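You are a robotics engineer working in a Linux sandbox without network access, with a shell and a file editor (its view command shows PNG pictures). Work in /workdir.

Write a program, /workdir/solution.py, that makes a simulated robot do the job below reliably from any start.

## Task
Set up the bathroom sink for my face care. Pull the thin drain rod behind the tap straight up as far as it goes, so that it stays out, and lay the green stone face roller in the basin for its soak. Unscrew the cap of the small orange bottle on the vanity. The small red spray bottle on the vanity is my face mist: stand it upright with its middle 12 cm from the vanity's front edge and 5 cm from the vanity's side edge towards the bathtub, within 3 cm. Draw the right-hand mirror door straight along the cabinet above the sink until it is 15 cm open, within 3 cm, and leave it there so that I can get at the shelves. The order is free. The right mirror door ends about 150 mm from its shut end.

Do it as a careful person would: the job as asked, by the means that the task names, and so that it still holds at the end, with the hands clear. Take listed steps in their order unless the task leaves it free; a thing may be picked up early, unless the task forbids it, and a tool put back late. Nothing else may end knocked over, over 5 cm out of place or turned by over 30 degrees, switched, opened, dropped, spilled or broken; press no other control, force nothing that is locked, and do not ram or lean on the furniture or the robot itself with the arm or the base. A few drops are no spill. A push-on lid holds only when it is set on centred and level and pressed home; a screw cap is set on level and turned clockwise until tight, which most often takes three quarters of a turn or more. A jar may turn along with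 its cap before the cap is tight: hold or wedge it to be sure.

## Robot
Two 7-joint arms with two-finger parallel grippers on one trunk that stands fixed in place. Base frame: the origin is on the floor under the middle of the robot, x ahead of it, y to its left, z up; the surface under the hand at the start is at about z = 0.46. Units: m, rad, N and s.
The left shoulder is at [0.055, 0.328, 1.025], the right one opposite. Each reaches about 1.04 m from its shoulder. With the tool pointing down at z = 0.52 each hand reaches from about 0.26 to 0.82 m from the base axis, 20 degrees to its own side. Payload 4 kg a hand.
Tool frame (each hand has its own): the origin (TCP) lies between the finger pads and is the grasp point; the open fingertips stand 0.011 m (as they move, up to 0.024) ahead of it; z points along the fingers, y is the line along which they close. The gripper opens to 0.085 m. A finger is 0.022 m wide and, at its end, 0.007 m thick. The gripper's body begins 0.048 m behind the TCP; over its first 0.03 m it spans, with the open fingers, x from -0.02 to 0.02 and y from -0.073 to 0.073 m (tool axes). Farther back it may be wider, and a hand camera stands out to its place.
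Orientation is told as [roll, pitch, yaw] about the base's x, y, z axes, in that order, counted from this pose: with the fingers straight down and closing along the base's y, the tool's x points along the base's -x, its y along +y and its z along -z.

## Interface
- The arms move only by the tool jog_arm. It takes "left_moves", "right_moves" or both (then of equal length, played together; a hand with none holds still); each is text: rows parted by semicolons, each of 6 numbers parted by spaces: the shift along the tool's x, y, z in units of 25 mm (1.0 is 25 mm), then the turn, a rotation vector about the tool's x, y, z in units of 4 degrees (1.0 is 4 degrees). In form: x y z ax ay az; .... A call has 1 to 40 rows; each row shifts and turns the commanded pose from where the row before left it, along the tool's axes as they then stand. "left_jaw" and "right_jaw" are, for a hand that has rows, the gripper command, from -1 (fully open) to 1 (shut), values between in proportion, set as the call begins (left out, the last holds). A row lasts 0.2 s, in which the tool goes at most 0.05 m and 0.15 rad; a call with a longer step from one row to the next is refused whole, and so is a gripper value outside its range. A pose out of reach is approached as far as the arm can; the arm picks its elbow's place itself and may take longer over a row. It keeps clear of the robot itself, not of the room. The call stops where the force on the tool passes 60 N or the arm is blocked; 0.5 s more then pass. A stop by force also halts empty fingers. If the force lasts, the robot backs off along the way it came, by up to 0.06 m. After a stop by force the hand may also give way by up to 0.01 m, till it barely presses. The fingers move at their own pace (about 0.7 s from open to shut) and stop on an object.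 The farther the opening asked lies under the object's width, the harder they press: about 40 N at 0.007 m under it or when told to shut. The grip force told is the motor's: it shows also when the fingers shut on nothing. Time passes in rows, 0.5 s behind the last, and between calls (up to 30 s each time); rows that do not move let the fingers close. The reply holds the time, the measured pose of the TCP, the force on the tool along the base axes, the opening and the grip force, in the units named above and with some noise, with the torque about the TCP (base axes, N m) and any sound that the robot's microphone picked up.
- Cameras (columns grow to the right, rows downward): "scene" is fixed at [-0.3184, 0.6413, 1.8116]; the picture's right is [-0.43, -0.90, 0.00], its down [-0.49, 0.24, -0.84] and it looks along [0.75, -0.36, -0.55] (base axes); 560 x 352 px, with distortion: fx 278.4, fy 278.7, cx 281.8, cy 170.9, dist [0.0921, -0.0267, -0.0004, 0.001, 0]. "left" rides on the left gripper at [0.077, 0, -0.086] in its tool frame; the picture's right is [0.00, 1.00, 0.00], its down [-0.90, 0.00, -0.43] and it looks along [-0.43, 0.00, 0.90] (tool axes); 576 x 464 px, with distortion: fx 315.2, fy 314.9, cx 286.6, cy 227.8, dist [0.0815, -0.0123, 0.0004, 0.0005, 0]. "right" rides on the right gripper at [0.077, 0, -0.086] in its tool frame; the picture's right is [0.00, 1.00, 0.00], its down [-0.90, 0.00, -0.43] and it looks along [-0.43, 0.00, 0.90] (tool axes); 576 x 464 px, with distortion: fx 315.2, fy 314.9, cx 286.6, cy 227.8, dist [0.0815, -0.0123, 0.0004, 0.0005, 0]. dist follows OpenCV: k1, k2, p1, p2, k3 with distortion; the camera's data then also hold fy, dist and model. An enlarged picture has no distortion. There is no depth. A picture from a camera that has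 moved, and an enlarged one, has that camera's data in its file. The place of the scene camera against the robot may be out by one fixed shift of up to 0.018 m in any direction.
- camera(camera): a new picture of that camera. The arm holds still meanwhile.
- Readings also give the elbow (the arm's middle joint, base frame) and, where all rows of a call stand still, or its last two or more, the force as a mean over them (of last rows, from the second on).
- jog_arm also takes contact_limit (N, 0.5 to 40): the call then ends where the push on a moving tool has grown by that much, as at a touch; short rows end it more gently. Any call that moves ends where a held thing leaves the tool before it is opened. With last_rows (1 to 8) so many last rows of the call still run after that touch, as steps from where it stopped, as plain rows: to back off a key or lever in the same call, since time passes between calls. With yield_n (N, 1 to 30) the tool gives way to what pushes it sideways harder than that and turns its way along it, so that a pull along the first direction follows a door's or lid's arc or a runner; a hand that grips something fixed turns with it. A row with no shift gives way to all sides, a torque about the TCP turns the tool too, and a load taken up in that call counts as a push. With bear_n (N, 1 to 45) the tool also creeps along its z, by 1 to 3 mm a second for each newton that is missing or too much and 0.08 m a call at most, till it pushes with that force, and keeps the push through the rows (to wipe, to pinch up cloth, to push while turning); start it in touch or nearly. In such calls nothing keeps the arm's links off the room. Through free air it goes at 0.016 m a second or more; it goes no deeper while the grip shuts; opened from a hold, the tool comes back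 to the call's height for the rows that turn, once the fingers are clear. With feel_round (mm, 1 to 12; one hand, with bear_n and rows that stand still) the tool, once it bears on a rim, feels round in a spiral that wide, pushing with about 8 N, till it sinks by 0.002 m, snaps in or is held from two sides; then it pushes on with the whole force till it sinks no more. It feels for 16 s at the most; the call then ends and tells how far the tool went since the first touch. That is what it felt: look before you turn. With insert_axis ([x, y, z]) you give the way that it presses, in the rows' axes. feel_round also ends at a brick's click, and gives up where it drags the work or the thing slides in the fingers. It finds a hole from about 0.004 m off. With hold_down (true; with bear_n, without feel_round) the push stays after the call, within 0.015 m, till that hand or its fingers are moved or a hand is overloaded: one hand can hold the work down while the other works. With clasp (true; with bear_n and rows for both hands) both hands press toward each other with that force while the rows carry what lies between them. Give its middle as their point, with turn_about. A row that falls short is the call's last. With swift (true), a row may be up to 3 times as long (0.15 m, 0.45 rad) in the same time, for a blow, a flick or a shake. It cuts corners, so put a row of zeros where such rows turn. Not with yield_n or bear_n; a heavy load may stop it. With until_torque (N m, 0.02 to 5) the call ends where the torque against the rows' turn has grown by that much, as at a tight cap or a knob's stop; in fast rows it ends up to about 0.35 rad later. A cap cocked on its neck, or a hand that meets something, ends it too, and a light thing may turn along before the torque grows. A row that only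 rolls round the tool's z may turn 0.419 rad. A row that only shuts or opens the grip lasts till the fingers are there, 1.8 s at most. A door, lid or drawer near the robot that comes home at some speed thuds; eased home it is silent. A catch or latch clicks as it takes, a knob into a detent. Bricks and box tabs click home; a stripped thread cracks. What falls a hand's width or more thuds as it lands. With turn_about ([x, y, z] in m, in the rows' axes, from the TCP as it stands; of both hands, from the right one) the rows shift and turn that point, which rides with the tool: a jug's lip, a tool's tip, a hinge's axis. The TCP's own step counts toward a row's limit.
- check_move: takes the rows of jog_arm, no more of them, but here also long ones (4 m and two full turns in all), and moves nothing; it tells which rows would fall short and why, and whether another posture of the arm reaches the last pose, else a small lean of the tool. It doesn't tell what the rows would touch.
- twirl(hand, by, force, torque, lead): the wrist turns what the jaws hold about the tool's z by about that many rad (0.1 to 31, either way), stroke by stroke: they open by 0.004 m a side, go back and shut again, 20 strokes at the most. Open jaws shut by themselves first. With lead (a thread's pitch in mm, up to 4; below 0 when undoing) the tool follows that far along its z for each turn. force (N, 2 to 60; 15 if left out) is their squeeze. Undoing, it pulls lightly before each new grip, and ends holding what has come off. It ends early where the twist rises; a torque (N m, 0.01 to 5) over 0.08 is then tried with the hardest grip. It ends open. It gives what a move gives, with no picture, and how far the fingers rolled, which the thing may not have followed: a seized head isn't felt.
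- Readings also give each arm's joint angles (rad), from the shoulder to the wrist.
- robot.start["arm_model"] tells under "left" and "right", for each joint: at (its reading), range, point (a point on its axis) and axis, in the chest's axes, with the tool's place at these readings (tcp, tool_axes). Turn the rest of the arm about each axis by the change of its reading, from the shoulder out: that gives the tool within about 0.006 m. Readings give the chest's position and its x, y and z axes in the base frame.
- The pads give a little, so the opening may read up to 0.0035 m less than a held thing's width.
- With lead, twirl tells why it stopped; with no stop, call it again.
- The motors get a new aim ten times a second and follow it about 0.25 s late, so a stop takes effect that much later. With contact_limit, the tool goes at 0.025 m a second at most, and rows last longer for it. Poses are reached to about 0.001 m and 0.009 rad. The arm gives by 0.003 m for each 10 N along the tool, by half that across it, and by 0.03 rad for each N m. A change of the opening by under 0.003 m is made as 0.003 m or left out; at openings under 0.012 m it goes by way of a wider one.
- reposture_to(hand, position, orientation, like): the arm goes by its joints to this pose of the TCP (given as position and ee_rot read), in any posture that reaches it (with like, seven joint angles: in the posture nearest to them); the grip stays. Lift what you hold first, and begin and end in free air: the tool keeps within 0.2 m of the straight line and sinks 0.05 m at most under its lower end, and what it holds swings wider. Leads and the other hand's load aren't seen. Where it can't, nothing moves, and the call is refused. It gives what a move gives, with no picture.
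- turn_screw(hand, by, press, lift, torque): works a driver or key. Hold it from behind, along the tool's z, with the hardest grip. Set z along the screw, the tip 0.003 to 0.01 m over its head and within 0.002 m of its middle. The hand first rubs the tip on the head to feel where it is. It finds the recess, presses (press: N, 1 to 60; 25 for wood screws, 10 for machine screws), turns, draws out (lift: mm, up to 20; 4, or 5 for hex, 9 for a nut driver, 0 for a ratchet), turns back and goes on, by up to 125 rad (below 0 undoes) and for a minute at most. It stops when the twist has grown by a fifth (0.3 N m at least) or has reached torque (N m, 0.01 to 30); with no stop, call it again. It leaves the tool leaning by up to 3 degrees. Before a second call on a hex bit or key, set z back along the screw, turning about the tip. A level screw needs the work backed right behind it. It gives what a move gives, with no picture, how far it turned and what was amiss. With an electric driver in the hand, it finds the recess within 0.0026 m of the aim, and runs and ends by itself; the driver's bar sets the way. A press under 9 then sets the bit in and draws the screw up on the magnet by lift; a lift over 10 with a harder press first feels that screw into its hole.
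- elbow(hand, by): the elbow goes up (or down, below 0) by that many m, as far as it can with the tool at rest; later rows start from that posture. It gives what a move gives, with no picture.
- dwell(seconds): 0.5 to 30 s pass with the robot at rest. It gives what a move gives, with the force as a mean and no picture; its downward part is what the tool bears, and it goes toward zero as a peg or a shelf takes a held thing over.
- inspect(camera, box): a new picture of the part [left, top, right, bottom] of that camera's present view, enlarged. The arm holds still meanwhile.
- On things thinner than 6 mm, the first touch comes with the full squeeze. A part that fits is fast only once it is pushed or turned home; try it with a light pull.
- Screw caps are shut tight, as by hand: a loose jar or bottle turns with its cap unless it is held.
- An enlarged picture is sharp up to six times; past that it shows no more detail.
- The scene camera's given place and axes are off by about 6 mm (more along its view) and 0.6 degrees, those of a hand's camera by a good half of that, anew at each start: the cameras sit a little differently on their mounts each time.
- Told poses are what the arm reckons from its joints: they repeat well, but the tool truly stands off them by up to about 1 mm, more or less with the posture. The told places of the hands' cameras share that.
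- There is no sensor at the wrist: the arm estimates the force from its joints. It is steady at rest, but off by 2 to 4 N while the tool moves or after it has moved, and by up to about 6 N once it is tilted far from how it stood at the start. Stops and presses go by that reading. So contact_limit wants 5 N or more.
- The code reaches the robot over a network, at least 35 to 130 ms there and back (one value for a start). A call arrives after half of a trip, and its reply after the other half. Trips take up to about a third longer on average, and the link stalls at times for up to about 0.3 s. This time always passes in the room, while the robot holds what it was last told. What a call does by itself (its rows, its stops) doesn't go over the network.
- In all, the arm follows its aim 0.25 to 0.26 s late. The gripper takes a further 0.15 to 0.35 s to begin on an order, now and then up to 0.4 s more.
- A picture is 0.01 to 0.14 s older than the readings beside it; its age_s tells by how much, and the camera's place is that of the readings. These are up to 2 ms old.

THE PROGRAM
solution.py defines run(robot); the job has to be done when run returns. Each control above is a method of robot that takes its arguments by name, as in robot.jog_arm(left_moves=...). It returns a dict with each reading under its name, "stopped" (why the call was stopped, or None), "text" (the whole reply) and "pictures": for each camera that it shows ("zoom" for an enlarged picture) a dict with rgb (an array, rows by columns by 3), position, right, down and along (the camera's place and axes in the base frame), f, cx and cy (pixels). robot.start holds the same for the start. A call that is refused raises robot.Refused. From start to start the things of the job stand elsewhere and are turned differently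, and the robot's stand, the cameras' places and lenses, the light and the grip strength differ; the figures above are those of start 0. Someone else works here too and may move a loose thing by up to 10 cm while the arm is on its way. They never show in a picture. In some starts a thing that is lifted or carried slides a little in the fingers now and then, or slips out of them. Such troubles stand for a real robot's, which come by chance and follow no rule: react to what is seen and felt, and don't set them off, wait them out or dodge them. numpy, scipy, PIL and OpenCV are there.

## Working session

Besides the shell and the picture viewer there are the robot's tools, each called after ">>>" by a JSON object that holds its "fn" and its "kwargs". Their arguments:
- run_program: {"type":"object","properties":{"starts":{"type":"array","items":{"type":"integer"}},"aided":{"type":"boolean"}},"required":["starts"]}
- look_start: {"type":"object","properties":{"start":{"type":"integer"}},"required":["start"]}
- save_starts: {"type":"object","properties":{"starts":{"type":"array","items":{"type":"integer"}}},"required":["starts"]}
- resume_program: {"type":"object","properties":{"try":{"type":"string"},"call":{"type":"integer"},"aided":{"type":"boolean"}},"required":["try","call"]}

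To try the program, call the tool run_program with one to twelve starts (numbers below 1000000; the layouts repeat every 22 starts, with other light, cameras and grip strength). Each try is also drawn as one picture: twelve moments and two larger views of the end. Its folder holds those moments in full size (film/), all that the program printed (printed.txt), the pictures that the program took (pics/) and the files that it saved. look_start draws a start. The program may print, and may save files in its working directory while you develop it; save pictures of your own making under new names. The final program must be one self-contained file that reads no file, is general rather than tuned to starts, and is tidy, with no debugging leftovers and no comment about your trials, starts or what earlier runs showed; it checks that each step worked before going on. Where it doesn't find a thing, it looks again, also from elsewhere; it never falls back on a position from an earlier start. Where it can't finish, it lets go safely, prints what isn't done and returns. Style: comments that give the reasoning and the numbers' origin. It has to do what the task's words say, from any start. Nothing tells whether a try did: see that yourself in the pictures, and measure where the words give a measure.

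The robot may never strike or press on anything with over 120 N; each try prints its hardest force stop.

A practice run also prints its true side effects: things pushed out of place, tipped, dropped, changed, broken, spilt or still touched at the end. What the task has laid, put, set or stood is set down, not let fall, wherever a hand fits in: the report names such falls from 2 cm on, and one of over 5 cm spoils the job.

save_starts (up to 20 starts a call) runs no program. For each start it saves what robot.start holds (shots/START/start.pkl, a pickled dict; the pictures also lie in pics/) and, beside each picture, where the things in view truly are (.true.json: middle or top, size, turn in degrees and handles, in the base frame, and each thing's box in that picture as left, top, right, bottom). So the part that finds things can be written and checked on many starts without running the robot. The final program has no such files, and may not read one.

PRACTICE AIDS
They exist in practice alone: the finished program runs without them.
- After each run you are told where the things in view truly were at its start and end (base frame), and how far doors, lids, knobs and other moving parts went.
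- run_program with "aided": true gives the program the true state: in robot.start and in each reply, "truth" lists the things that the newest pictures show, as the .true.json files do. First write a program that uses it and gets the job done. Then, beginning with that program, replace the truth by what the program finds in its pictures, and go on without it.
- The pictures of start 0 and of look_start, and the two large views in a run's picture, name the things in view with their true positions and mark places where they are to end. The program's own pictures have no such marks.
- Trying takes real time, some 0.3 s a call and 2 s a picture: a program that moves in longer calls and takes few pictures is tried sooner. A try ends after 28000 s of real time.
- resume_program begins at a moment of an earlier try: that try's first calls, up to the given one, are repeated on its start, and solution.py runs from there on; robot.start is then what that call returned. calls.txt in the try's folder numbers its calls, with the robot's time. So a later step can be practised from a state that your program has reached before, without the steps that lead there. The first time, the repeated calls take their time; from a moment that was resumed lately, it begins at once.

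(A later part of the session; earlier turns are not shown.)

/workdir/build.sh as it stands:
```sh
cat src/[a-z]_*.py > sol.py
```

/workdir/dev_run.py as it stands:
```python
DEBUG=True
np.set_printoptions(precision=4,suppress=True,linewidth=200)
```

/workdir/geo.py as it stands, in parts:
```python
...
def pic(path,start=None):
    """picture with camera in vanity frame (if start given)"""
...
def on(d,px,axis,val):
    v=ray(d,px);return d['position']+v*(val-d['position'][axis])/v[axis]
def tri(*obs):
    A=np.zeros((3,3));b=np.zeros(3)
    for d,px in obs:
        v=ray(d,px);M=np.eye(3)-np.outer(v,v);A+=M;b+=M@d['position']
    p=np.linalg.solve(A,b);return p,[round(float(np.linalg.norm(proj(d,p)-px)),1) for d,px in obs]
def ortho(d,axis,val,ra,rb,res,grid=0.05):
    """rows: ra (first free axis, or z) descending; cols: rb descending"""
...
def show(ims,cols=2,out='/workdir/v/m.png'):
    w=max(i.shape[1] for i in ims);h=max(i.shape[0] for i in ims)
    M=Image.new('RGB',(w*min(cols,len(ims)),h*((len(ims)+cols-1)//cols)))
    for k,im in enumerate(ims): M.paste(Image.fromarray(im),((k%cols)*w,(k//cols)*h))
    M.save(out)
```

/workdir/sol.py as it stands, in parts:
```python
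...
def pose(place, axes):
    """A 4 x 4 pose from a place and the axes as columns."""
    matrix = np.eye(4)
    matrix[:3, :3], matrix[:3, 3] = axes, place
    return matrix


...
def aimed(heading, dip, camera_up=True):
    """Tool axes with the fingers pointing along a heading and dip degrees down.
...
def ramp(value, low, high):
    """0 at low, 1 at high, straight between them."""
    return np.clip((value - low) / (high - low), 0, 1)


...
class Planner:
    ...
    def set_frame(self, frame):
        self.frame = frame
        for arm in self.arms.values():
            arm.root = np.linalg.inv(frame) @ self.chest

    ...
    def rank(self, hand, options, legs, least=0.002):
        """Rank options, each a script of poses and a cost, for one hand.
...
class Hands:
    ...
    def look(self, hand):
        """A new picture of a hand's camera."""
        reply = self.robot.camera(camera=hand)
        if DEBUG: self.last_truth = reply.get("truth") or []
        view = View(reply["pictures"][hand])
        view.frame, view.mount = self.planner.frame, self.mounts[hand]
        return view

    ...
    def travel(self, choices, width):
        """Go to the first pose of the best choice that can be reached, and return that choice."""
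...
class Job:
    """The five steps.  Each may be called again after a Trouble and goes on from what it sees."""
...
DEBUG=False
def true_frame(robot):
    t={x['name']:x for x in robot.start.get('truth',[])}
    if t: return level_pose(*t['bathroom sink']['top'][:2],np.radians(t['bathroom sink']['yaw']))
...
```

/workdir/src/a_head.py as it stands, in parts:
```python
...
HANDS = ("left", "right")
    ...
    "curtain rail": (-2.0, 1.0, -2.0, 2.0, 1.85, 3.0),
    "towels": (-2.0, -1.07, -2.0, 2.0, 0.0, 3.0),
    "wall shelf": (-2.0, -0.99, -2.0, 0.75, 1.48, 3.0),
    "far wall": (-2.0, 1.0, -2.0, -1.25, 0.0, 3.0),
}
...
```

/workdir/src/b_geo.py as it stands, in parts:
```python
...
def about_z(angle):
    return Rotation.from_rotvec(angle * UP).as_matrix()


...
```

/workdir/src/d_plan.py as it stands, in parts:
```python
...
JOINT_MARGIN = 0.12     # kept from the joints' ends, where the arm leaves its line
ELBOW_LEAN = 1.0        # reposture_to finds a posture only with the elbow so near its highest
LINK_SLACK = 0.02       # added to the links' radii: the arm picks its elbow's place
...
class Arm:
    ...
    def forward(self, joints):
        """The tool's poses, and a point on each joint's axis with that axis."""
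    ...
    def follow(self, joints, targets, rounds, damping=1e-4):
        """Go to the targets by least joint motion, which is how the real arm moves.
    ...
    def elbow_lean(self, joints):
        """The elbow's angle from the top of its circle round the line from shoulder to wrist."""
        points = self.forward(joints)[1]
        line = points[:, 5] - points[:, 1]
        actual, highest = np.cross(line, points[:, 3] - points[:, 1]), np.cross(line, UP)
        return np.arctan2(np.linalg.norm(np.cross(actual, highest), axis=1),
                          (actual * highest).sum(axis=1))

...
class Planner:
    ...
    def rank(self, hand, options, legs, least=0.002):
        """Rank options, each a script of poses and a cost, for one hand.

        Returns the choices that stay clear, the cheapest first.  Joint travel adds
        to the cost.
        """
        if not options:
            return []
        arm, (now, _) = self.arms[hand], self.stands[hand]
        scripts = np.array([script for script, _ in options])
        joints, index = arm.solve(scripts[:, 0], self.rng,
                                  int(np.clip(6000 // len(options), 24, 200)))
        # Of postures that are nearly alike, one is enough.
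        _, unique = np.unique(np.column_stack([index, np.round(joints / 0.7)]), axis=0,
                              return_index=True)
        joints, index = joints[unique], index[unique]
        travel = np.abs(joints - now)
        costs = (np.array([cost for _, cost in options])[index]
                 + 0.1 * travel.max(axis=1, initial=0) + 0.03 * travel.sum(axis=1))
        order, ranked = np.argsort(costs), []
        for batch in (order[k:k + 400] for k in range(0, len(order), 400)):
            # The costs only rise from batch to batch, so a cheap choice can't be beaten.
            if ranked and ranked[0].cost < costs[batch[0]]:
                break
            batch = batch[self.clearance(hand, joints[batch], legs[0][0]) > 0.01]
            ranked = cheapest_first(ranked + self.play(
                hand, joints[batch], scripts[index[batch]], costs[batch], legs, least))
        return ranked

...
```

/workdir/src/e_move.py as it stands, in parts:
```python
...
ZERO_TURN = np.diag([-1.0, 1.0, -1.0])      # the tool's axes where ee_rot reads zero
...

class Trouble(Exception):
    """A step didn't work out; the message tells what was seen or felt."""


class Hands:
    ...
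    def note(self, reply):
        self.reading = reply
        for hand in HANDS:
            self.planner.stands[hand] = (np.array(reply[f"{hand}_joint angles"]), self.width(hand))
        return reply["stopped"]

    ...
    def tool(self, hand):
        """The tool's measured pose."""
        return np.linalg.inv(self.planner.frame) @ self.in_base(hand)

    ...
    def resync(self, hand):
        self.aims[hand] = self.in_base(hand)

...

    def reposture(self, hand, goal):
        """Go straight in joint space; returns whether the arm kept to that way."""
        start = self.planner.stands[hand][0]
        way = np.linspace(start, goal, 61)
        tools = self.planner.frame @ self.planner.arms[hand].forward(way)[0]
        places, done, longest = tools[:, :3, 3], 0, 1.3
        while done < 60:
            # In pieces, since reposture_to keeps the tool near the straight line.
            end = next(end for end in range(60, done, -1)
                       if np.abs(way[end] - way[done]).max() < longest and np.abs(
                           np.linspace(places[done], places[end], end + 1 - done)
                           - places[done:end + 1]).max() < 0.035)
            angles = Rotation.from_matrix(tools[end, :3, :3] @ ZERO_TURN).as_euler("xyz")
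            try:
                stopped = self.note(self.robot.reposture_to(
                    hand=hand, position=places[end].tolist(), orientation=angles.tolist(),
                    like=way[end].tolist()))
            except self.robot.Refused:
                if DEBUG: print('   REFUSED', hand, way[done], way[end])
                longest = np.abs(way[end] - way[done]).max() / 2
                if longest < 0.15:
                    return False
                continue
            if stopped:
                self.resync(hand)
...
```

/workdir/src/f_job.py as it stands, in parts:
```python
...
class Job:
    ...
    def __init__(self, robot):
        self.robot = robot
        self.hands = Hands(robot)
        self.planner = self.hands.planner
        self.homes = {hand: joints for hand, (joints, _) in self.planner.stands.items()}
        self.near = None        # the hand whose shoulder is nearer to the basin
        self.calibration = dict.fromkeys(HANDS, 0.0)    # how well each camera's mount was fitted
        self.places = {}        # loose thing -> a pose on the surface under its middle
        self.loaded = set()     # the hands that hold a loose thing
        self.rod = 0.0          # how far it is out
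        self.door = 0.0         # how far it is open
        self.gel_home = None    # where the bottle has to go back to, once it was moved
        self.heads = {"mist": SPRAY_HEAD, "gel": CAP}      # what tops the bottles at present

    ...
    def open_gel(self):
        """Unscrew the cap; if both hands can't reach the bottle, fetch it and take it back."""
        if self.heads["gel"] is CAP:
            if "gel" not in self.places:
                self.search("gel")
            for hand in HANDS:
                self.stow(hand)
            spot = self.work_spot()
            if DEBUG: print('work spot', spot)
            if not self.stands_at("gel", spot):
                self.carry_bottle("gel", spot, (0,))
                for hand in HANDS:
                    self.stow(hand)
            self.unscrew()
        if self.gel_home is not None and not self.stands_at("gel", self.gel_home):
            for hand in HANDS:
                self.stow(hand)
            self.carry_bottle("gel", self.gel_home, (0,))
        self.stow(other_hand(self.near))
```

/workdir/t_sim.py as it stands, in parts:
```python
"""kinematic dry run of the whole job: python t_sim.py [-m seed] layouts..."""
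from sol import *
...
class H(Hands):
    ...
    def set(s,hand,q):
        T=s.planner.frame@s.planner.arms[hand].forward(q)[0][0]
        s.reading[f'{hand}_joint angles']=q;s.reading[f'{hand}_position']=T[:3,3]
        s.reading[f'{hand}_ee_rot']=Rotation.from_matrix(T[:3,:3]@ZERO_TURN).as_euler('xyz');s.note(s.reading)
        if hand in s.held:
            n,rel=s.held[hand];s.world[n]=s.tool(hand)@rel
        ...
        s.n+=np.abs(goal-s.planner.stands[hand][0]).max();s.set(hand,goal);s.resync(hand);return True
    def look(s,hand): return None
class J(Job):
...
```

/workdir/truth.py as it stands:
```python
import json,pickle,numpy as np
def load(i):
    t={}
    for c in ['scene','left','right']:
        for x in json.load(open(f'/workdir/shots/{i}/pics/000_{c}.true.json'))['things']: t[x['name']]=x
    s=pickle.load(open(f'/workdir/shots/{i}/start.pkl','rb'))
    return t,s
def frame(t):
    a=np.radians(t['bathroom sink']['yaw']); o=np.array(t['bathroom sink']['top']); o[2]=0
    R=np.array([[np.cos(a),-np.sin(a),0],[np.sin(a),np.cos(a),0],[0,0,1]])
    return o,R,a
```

View /workdir/v/m.png

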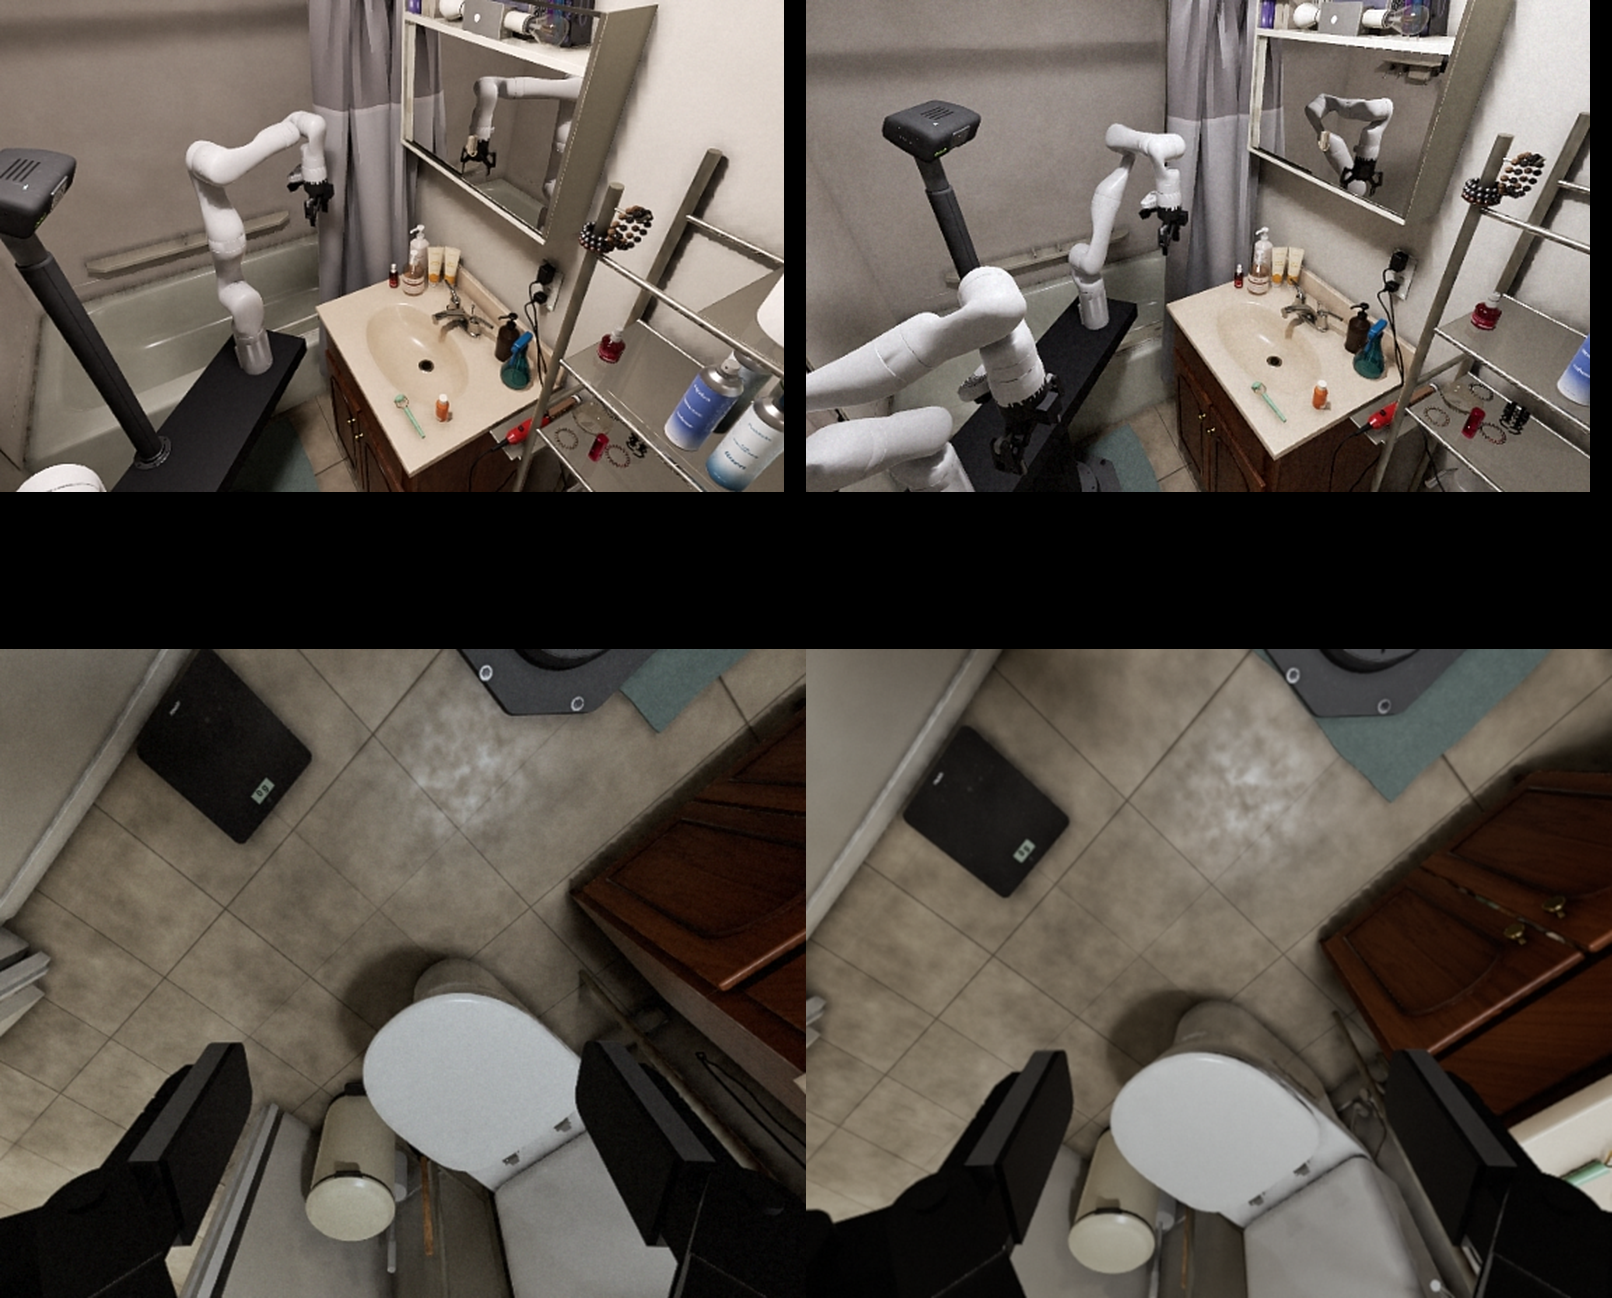

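```bash
cd /workdir && cat > x_run.py <<'EOF'
def run(robot):
    J=Job(robot);J.planner.set_frame(true_frame(robot));J.near='left';h=J.hands;T='left'
    for place,hd,dip in (((-0.3,-0.1,1.3),180,-25),((-0.3,0.2,1.35),170,-25),((-0.35,-0.3,1.3),-150,-20),((-0.35,0.1,1.2),180,0)):
        opts=[(2*[pose(np.array(place)+d,aimed(hd,dip))],np.abs(d).sum()*10) for d in product((0,-.08,.08),repeat=3)]
        try: h.travel(J.planner.rank(T,opts,[(0.085,)],least=0.03),0.085)
        except Trouble as e: print(e);continue
        h.look(T)
EOF
cat sol.py dev_run.py x_run.py > solution.py; cat geo.py
```

```text
import numpy as np, json, cv2, re
from PIL import Image
from truth import load,frame
np.set_printoptions(precision=4,suppress=True,linewidth=200)
def pic(path,start=None):
    """picture with camera in vanity frame (if start given)"""
    d=json.load(open(path[:-4]+'.json')); d['rgb']=np.array(Image.open(path).convert('RGB'))
    for k in ['position','right','down','along']: d[k]=np.array(d[k],float)
    if start is None:
        m=re.search(r'start(\d+)',path) or re.search(r'shots/(\d+)',path); start=int(m.group(1))
    if start is not False:
        o,R,a=frame(load(start%22)[0])
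        d['position']=R.T@(d['position']-o)
        for k in ['right','down','along']: d[k]=R.T@d[k]
    return d
def KD(d): return np.array([[d['f'],0,d['cx']],[0,d.get('fy',d['f']),d['cy']],[0,0,1]]),np.array(d.get('dist',[0]*5),float)
def proj(d,P):
    P=np.asarray(P,float);Q=(P-d['position'])@np.c_[d['right'],d['down'],d['along']]
    x,y=Q[...,0]/Q[...,2],Q[...,1]/Q[...,2];K,D=KD(d);r=x*x+y*y;g=1+D[0]*r+D[1]*r*r
    u=x*g+2*D[2]*x*y+D[3]*(r+2*x*x);v=y*g+D[2]*(r+2*y*y)+2*D[3]*x*y
    bad=(Q[...,2]<0.01)|(r>2.2)
    return np.where(bad[...,None],-1e4,np.stack([K[0,0]*u+K[0,2],K[1,1]*v+K[1,2]],-1))
def ray(d,px):
    K,D=KD(d);x,y=cv2.undistortPoints(np.array([[px]],float),K,D)[0,0]
    v=x*d['right']+y*d['down']+d['along'];return v/np.linalg.norm(v)
def on(d,px,axis,val):
    v=ray(d,px);return d['position']+v*(val-d['position'][axis])/v[axis]
def tri(*obs):
    A=np.zeros((3,3));b=np.zeros(3)
    for d,px in obs:
        v=ray(d,px);M=np.eye(3)-np.outer(v,v);A+=M;b+=M@d['position']
    p=np.linalg.solve(A,b);return p,[round(float(np.linalg.norm(proj(d,p)-px)),1) for d,px in obs]
def ortho(d,axis,val,ra,rb,res,grid=0.05):
    """rows: ra (first free axis, or z) descending; cols: rb descending"""
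    a=np.arange(ra[1],ra[0],-res);b=np.arange(rb[1],rb[0],-res);A,B=np.meshgrid(a,b,indexing='ij');C=np.full_like(A,val)
    P={2:np.stack([A,B,C],-1),0:np.stack([C,B,A],-1),1:np.stack([B,C,A],-1)}[axis]
    m=proj(d,P).astype(np.float32);im=cv2.remap(d['rgb'],m[...,0],m[...,1],cv2.INTER_CUBIC)
    if grid:
        ov=im.copy()
        for g in np.arange(np.ceil(ra[0]/grid),ra[1]/grid)*grid:
            y=int(round((ra[1]-g)/res));cv2.line(ov,(0,y),(9999,y),(0,0,255),1);cv2.putText(im,f'{g:.2f}',(2,y-2),0,0.4,(255,0,255));cv2.putText(ov,f'{g:.2f}',(2,y-2),0,0.4,(255,0,255))
        for g in np.arange(np.ceil(rb[0]/grid),rb[1]/grid)*grid:
            x=int(round((rb[1]-g)/res));cv2.line(ov,(x,0),(x,9999),(0,0,255),1);cv2.putText(im,f'{g:.2f}',(x+2,12),0,0.4,(255,0,255));cv2.putText(ov,f'{g:.2f}',(x+2,12),0,0.4,(255,0,255))
        im=cv2.addWeighted(im,.7,ov,.3,0)
    return im
def show(ims,cols=2,out='/workdir/v/m.png'):
    w=max(i.shape[1] for i in ims);h=max(i.shape[0] for i in ims)
    M=Image.new('RGB',(w*min(cols,len(ims)),h*((len(ims)+cols-1)//cols)))
    for k,im in enumerate(ims): M.paste(Image.fromarray(im),((k%cols)*w,(k//cols)*h))
    M.save(out)
```

>>> {"fn": "run_program", "kwargs": {"starts": [3], "aided": true}}

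```text
start 3: the program ran to its end; ended at 73 s after 30 calls; force stops 0; side effects: faucet rod was not taken as far as it goes; picture: runs/028_start3/film.png
truly, at the start (base frame, m): pop-up drain rod middle [0.796, 0.445, 0.879], slid to -0.0 (shut 0.0, open 0.02); jade face roller middle [0.43, 0.237, 0.838], turned 90.0 degrees; bathroom sink top [0.595, 0.432, 0.706], turned 0.0 degrees; right mirror door middle [0.757, 0.369, 1.505], slid to 0.0 (shut 0.0, open 0.27); travel shower gel middle [0.5, 0.16, 0.869], turned 90.0 degrees; face mist bottle middle [0.646, 0.715, 0.87], turned -70.0 degrees; vanity far corner top [0.47, 0.705, 0.829], turned 0.0 degrees; travel shower gel cap middle [0.5, 0.16, 0.907], turned 90.0 degrees; air freshener can middle [0.676, -0.268, 1.305], turned -89.0 degrees; hand sanitizer bottle middle [0.699, -0.352, 1.283], turned -80.0 degrees; mousse can middle [0.677, -0.201, 1.3], turned -101.0 degrees; hair dryer middle [0.688, -0.386, 1.005], turned -90.0 degrees; body lotion bottle middle [0.697, -0.441, 1.293], turned -80.0 degrees; foot balm tube middle [0.674, -0.539, 1.282], turned -77.0 degrees; fuchsia lipstick cap middle [0.685, -0.1, 1.02], turned 0.0 degrees; fuchsia lipstick middle [0.685, -0.1, 0.995], turned 0.0 degrees
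truly, at the end (base frame, m): jade face roller middle [0.43, 0.237, 0.838], turned 90.0 degrees; bathroom sink top [0.595, 0.432, 0.706], turned 0.0 degrees; right mirror door middle [0.757, 0.369, 1.505], slid to 0.0 (shut 0.0, open 0.27); face mist bottle middle [0.646, 0.715, 0.87], turned -70.0 degrees; vanity far corner top [0.47, 0.705, 0.829], turned 0.0 degrees; air freshener can middle [0.676, -0.268, 1.305], turned -89.0 degrees; hand sanitizer bottle middle [0.699, -0.352, 1.283], turned -80.0 degrees; mousse can middle [0.677, -0.201, 1.3], turned -101.0 degrees; hair dryer middle [0.688, -0.386, 1.005], turned -90.0 degrees; body lotion bottle middle [0.697, -0.441, 1.293], turned -80.0 degrees; foot balm tube middle [0.674, -0.539, 1.282], turned -77.0 degrees; fuchsia lipstick cap middle [0.685, -0.1, 1.02], turned 0.0 degrees; fuchsia lipstick middle [0.685, -0.1, 0.995], turned 0.0 degrees; spray starch can middle [0.744, -0.265, 1.31], turned -92.0 degrees; air freshener can middle [0.746, -0.205, 1.305], turned -98.0 degrees; coil hair tie middle [0.728, -0.122, 0.974], turned 40.0 degrees
truly, parts that move: pop-up drain rod slides from 0 (shut) to 20 (open) mm: -0 at the start, -0 to -0 on the way, -0 at the end; right mirror door slides from 0 (shut) to 270 (open) mm: 0 at the start, 0 to 0 on the way, 0 at the end; sink stopper slides from 0 (shut) to 6 (open) mm: 0 at the start, 0 to 0 on the way, 0 at the end; perfume spray button slides from 0 (shut) to 5 (open) mm: -0 at the start, -0 to -0 on the way, -0 at the end; beard wash pump slides from 0 (shut) to 14 (open) mm: -0 at the start, -0 to -0 on the way, -0 at the end; cold sink handle turns from 0 (shut) to 70 (open) degrees: 0 at the start, 0 to 0 on the way, 0 at the end; hot sink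 handle turns from 0 (shut) to 70 (open) degrees: 0 at the start, 0 to 0 on the way, 0 at the end; hand soap pump slides from 0 (shut) to 14 (open) mm: -0 at the start, -0 to -0 on the way, -0 at the end
no clear posture reaches it
   REFUSED left [-0.5372  0.594   0.3903  1.3573  0.662   1.8161 -1.8953] [-0.0206  0.9253  1.1108  1.2755  1.0199  1.8989 -1.5657]
   REPOSTURE left from [-0.695  0.682 -0.84   2.244  2.47  -1.415 -1.372] like [-0.6041  0.9275 -1.3276  1.7469  2.2056 -1.7466 -1.314 ] got [ 2.529 -0.77   2.007  1.803  2.131 -1.934 -1.183]
   TRAVEL again False
   REFUSED left [ 0.6317  0.3199 -0.1139  1.7298  2.1357 -1.7491 -1.2314] [-0.244   0.823  -1.0928  1.696   2.1379 -1.6638 -1.2538]
solution.py:1025: UserWarning: Gimbal lock detected. Setting third angle to zero since it is not possible to uniquely determine all angles.
  if (way is not None and all(self.reposture(hand, posture) for posture in way)
```

```bash
cd /workdir && ls runs/028_start3/pics/*.png; python - <<'EOF'
from geo import *
import glob
P=[pic(p) for p in sorted(glob.glob('runs/028_start3/pics/*.png')) if '/000' not in p]
for d in P: print(d['position'],d['along'])
show([d['rgb'] for d in P]+[ortho(d,0,-1.15,(0.6,2.0),(-1.0,1.0),0.0034,0.1) for d in P],3)
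EOF
```

```text
runs/028_start3/pics/000_left.png
runs/028_start3/pics/000_right.png
runs/028_start3/pics/000_scene.png
runs/028_start3/pics/009_left.png
runs/028_start3/pics/030_left.png
runs/028_start3/pics/041_left.png
[-0.1916  0.1812  1.3838] [-0.9849  0.1733 -0.0086]
[-0.2578 -0.3253  1.3431] [-0.8605 -0.5009 -0.0929]
[-0.3449  0.1005  1.2767] [-0.9026  0.0013 -0.4305]
```

View /workdir/v/m.png

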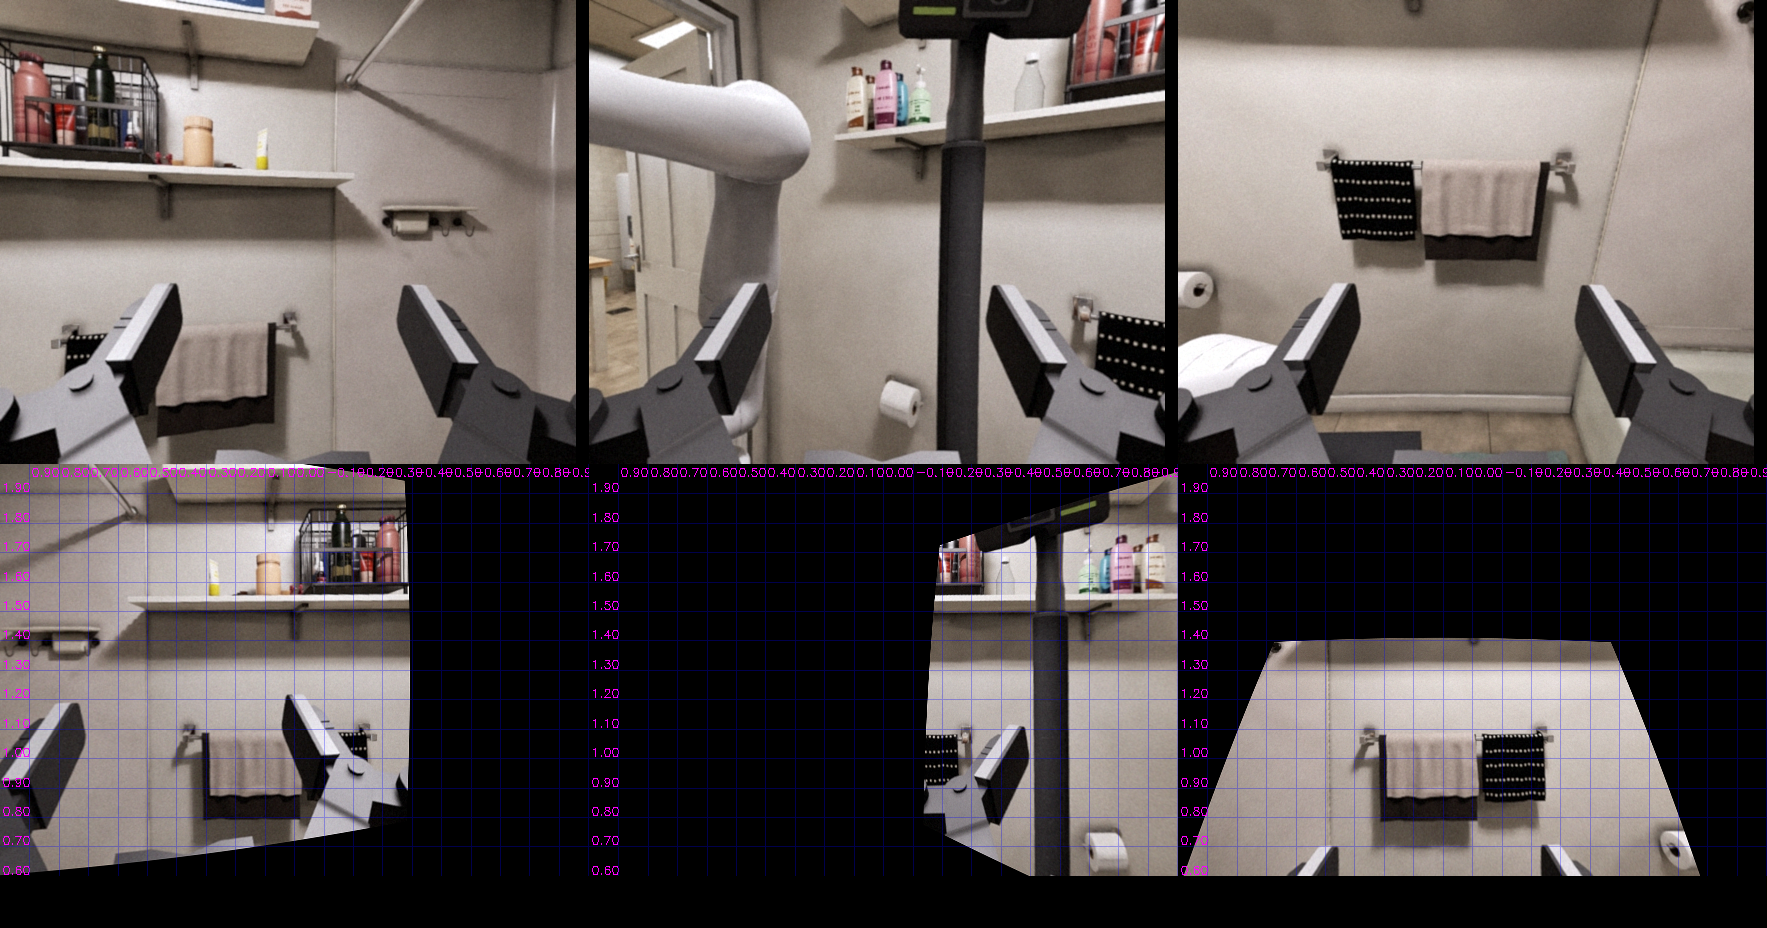

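```bash
cd /workdir && python - <<'EOF'
from geo import *
import glob
P=[pic(p) for p in sorted(glob.glob('runs/028_start3/pics/*.png')) if '/000' not in p]
print('holder L',tri((P[0],(70,329)),(P[2],(152,157)),(P[1],(494,302))))
print('holder R',tri((P[0],(290,318)),(P[2],(386,159))))
print('towel corner',tri((P[0],(274,323)),(P[2],(371,162))))
print('wall foot',on(P[2],(300,412),2,0.0),on(P[2],(160,410),2,0.0))
ims=[]
for k,(x,y) in ((0,(335,180)),(1,(270,145)),(0,(163,195)),(1,(325,155))):
    ims.append(cv2.resize(P[k]['rgb'][y-40:y+40,x-40:x+40],None,fx=5,fy=5,interpolation=cv2.INTER_CUBIC))
show(ims,4)
EOF
```

```text
holder L (array([-1.2419, -0.2764,  1.0735]), [2.3, 1.8, 0.8])
holder R (array([-1.2278,  0.3763,  1.0711]), [1.0, 1.1])
towel corner (array([-1.1303,  0.3096,  1.0875]), [1.3, 1.5])
wall foot [-1.2327  0.1588  0.    ] [-1.2489 -0.4268  0.    ]
```

View /workdir/v/m.png

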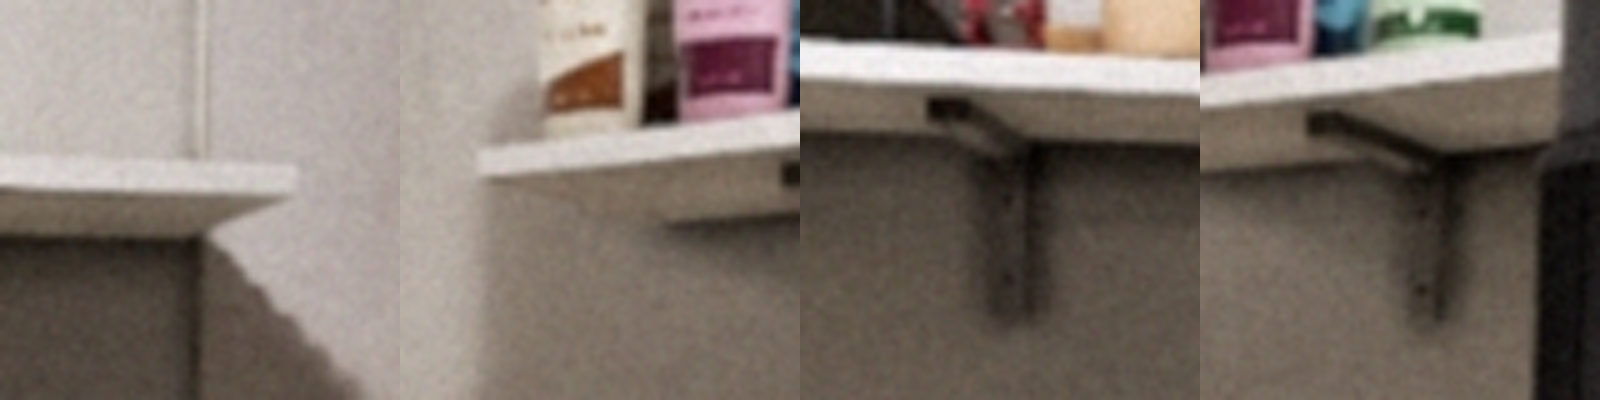

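```bash
cd /workdir && python - <<'EOF'
from geo import *
import glob
P=[pic(p) for p in sorted(glob.glob('runs/028_start3/pics/*.png')) if '/000' not in p]
for d,back,front in((P[0],(335.5,186),(353,178.3)),(P[1],(284,149),(246,140))):
    b=on(d,back,0,-1.25);print(b,on(d,front,1,b[1]),on(d,front,2,b[2]))
b=on(P[0],(392,213),0,-1.25);print('small shelf',b,on(P[0],(470,212),0,-1.2),on(P[0],(384,208),0,-1.13),on(P[0],(477,208),0,-1.13))
print('rail',on(P[0],(350,80),0,-1.25))
EOF
```

```text
[-1.25    0.5407  1.5202] [-1.0905  0.5407  1.5235] [-1.0693  0.5322  1.5202]
[-1.25   -0.9131  1.5187] [-1.0289 -0.9131  1.5155] [-1.0432 -0.9239  1.5187]
small shelf [-1.25    0.7511  1.4269] [-1.2     1.0133  1.4293] [-1.13    0.6596  1.4377] [-1.13    0.9801  1.4394]
rail [-1.25    0.5898  1.8847]
```

```bash
cd /workdir && for r in runs/01[0-5]* runs/02*; do echo $r $(grep -c reposture $r/calls.txt) $(grep -c REFUSED $r/printed.txt) $(grep -c REPOSTURE $r/printed.txt); done; grep -h -E "REPOSTURE|REFUSED" runs/01[3-5]*/printed.txt runs/028*/printed.txt | cut -c1-260
```

```text
runs/010_start0 13 0 0
runs/011_start3 6 0 0
runs/012_start3 7 0 1
runs/013_start3 152 0 0
runs/014_start3 31 0 0
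runs/015_start1 27 0 0
runs/015_start11 54 1 0
runs/015_start14 106 0 0
runs/015_start6 36 0 0
runs/020_start11 46 0 0
runs/021_start14 73 0 0
runs/022_start11 46 0 0
runs/023_start14 73 0 0
runs/024_start14 73 0 0
runs/025_start14 73 0 0
runs/026_start14 73 0 0
runs/027_start11 2 0 0
runs/028_start3 25 2 1
   REFUSED right [-1.2048  0.2051 -1.2109  1.7625 -1.2924  1.1771 -2.5471] [-0.7465  0.5965 -1.1473  1.8856 -1.8628  0.8621 -2.5465]
   REFUSED left [-0.5372  0.594   0.3903  1.3573  0.662   1.8161 -1.8953] [-0.0206  0.9253  1.1108  1.2755  1.0199  1.8989 -1.5657]
   REPOSTURE left from [-0.695  0.682 -0.84   2.244  2.47  -1.415 -1.372] like [-0.6041  0.9275 -1.3276  1.7469  2.2056 -1.7466 -1.314 ] got [ 2.529 -0.77   2.007  1.803  2.131 -1.934 -1.183]
   REFUSED left [ 0.6317  0.3199 -0.1139  1.7298  2.1357 -1.7491 -1.2314] [-0.244   0.823  -1.0928  1.696   2.1379 -1.6638 -1.2538]
```

```bash
cd /workdir && python - <<'EOF'
s=open('src/a_head.py').read()
s=s.replace('''    "towels": (-2.0, -1.07, -2.0, 2.0, 0.0, 3.0),
    "wall shelf": (-2.0, -0.99, -2.0, 0.75, 1.48, 3.0),
''','''    "rear wall": (-2.0, -1.2, -2.0, 2.0, 0.0, 3.0),
    "towels": (-2.0, -1.11, -0.75, 0.42, 0.0, 1.11),
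    "wall shelf": (-2.0, -1.03, -0.93, 0.55, 1.51, 3.0),
    "tub shelf": (-2.0, -1.11, 0.63, 1.05, 1.33, 1.5),
''')
open('src/a_head.py','w').write(s)
s=open('src/d_plan.py').read()
s=s.replace("ELBOW_LEAN = 1.0 ","ELBOW_LEAN = 0.9 ")
s=s.replace('''Joint travel adds
        to the cost.''','''Joint travel and a
        leaning elbow add to the cost.''')
s=s.replace('''        costs = (np.array([cost for _, cost in options])[index]
''','''        costs = (np.array([cost for _, cost in options])[index] + ramp(arm.elbow_lean(joints), 0.5, 1.3)
''')
open('src/d_plan.py','w').write(s)
s=open('src/e_move.py').read()
s=s.replace('''class Trouble(''','''def told_angles(tool):
    """Roll, pitch and yaw as ee_rot reads them; sound at a pitch of 90 degrees, too."""
    turn = tool[:3, :3] @ ZERO_TURN
    yaw = np.arctan2(turn[1, 0], turn[0, 0])
    rest = about_z(-yaw) @ turn
    return np.array([np.arctan2(-rest[1, 2], rest[1, 1]), np.arctan2(-rest[2, 0], rest[0, 0]), yaw])


class Trouble(''')
s=s.replace('''            angles = Rotation.from_matrix(tools[end, :3, :3] @ ZERO_TURN).as_euler("xyz")
''','')
s=s.replace('''hand=hand, position=places[end].tolist(), orientation=angles.tolist(),
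                    like=way[end].tolist()))''','''hand=hand, position=places[end].tolist(),
                    orientation=told_angles(tools[end]).tolist(), like=way[end].tolist()))''')
s=s.replace('''    def reposture(self''','''    def raise_elbow(self, hand):
        """Bring an elbow that leans far to the top of its circle, where reposture_to can work from."""
        if self.planner.arms[hand].elbow_lean(self.planner.stands[hand][0]) > 0.6:
            self.note(self.robot.elbow(hand=hand, by=0.15))
            self.resync(hand)
            if DEBUG: print('elbow', hand, self.planner.stands[hand][0], self.planner.arms[hand].elbow_lean(self.planner.stands[hand][0]))

    def reposture(self''')
open('src/e_move.py','w').write(s)
s=open('src/f_job.py').read()
s=s.replace('''        self.homes = {hand''','''        for hand in HANDS:
            self.hands.raise_elbow(hand)
        self.homes = {hand''')
open('src/f_job.py','w').write(s)
s=open('t_sim.py').read()
s=s.replace("    def look(s,hand)","""    def raise_elbow(s,hand):
        arm=s.planner.arms[hand];q=s.planner.stands[hand][0][None];T=arm.forward(q)[0]
        if arm.elbow_lean(q)<=0.6: return
        for _ in range(60):
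            t,p,a=arm.forward(q);Jm=np.concatenate([np.cross(a,t[:,None,:3,3]-p),a],2)[0].T;n=np.linalg.svd(Jm)[2][-1]
            c=[arm.follow(q+k*0.08*n,T,3)[0] for k in (-1,0,1)];q=min(c,key=arm.elbow_lean)
            if arm.elbow_lean(q)<0.15: break
        s.set(hand,q[0]);s.resync(hand)
    def look(s,hand)""")
open('t_sim.py','w').write(s)
EOF
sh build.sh
cat > sim2.sh <<'EOF'
#!/bin/sh
# sh sim2.sh "args1" "args2": two dry runs side by side
export OMP_NUM_THREADS=1 OPENBLAS_NUM_THREADS=1
timeout 560 python t_sim.py $1 > v/a.txt 2>&1 &
timeout 560 python t_sim.py $2 > v/b.txt 2>&1
wait; cat v/a.txt v/b.txt | sed 's/knob:[^ ]* knob/knob/'
EOF
sh sim2.sh "1 6 5 4 7 9 10 12 15 18 14" "0 2 3 8 11 13 16 17 19 20 21"
```

```text
1 (0s) knob:l-0/55 (0s) door's:l-0/4 (1s) roller:l-90/75 (1s) mist:l-15/80 (3s) gel:l-75/50 gel:r15/14 cap:l116/90 gel:l-45/50 (11s) travel 27
6 (1s) knob:l-0/62 (1s) door's:l0/4 (1s) roller:l-67/90 (2s) mist:l-15/80 (6s) gel:r30/14 cap:l86/90 (7s) travel 21
5 (1s) knob:l-0/62 (1s) door's:l-0/4 (1s) roller:l-54/90 (2s) mist:l-15/80 (3s) gel:l-105/50 gel:r-45/14 cap:l-58/90 gel:l-105/50 (12s) travel 24
4 (1s) knob:r0/62 (1s) door's:r0/4 (1s) roller:r-90/75 (3s) mist:r0/65 (2s) gel:l-45/14 cap:r91/90 (7s) travel 17
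7 (0s) knob:l-0/55 (0s) door's:l-0/4 (1s) roller:l-60/60 (2s) mist:l-15/80 (3s) gel:l-90/35 gel:r15/14 cap:l112/90 gel:l-90/35 (11s) travel 29
9 (1s) knob:l-0/62 (1s) door's:l-0/4 (1s) roller:l-62/90 (2s) mist:l-15/80 (3s) gel:l-105/50 gel:r-45/14 cap:l-61/90 gel:l-15/50 (13s) travel 24
10 (0s) knob:l-0/55 (0s) door's:l-0/4 (1s) roller:l-90/75 (1s) mist:l-15/80 (3s) gel:l-75/50 gel:r30/14 cap:l114/90 gel:l-45/50 (10s) travel 27
12 (0s) knob:l-0/55 (0s) door's:l-0/4 (1s) roller:l-59/75 (2s) mist:l-15/80 (3s) gel:l-90/50 gel:r15/14 cap:l114/90 gel:l-30/50 (11s) travel 28
15 (1s) knob:l-0/62 (1s) door's:l-0/4 (1s) roller:l-59/90 (3s) mist:l-15/80 (4s) gel:l-15/50 gel:r15/14 cap:l-46/90 gel:l-0/50 (12s) travel 22
18 (1s) knob:l-0/62 (1s) door's:l0/4 (1s) roller:l-8/90 (2s) mist:l-15/80 (3s) gel:r30/14 cap:l-50/90 (7s) travel 20
14 (1s) knob:r0/62 (1s) door's:r0/-4 (1s) roller:r73/90 (2s) mist:r-15/80 (3s) gel:r-120/50 gel:l-60/14 cap:r-62/90 gel:r-120/50 (13s) travel 22
0 (1s) knob:l0/62 (1s) door's:l-0/4 (1s) roller:l-114/90 (3s) mist:l0/50 (2s) gel:r0/14 cap:l43/90 (10s) travel 20
2 (1s) knob:l0/62 (1s) door's:l-0/4 (1s) roller:l-124/90 (4s) mist:l0/50 (2s) gel:r0/14 cap:l30/90 (12s) travel 20
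3 (1s) knob:l0/62 (1s) door's:l-0/4 (1s) roller:l67/90 (3s) mist:l0/65 (2s) gel:r0/14 cap:l42/90 (14s) travel 20
8 (1s) knob:l0/62 (1s) door's:l-0/4 (1s) roller:l-76/90 (3s) mist:l0/50 (3s) gel:r0/14 cap:l43/90 (13s) travel 21
11 (1s) knob:l0/62 (1s) door's:l-0/4 (1s) roller:l11/90 (3s) mist:l0/50 (2s) gel:l-105/50 gel:r0/14 cap:l42/90 gel:l-90/50 (13s) travel 23
13 (1s) knob:l0/62 (1s) door's:l-0/4 (1s) roller:l67/90 (3s) mist:l0/50 (2s) gel:l-105/14 cap:r-133/90 (12s) travel 23
16 (1s) knob:l0/62 (1s) door's:l-0/4 (1s) roller:l1/90 (2s) mist:l0/50 (2s) gel:r15/14 cap:l58/90 (8s) travel 21
17 (1s) knob:l0/62 (1s) door's:l-0/4 (1s) roller:l82/90 (2s) mist:l0/50 (2s) gel:l-90/50 gel:r0/14 cap:l58/90 gel:l-105/50 (21s) travel 24
19 (1s) knob:l0/62 (2s) door's:l-0/4 (1s) roller:l65/90 (3s) mist:l0/50 (2s) gel:r0/14 cap:l31/90 (8s) travel 20
20 (1s) knob:l0/62 (1s) door's:l-0/4 (1s) roller:l-109/90 (3s) mist:l0/50 (2s) gel:r30/14 cap:l58/90 (7s) travel 22
21 (1s) knob:l0/62 (1s) door's:l-0/4 (1s) roller:l-116/90 (3s) mist:l0/50 (2s) gel:r0/14 cap:l38/90 (12s) travel 22
```

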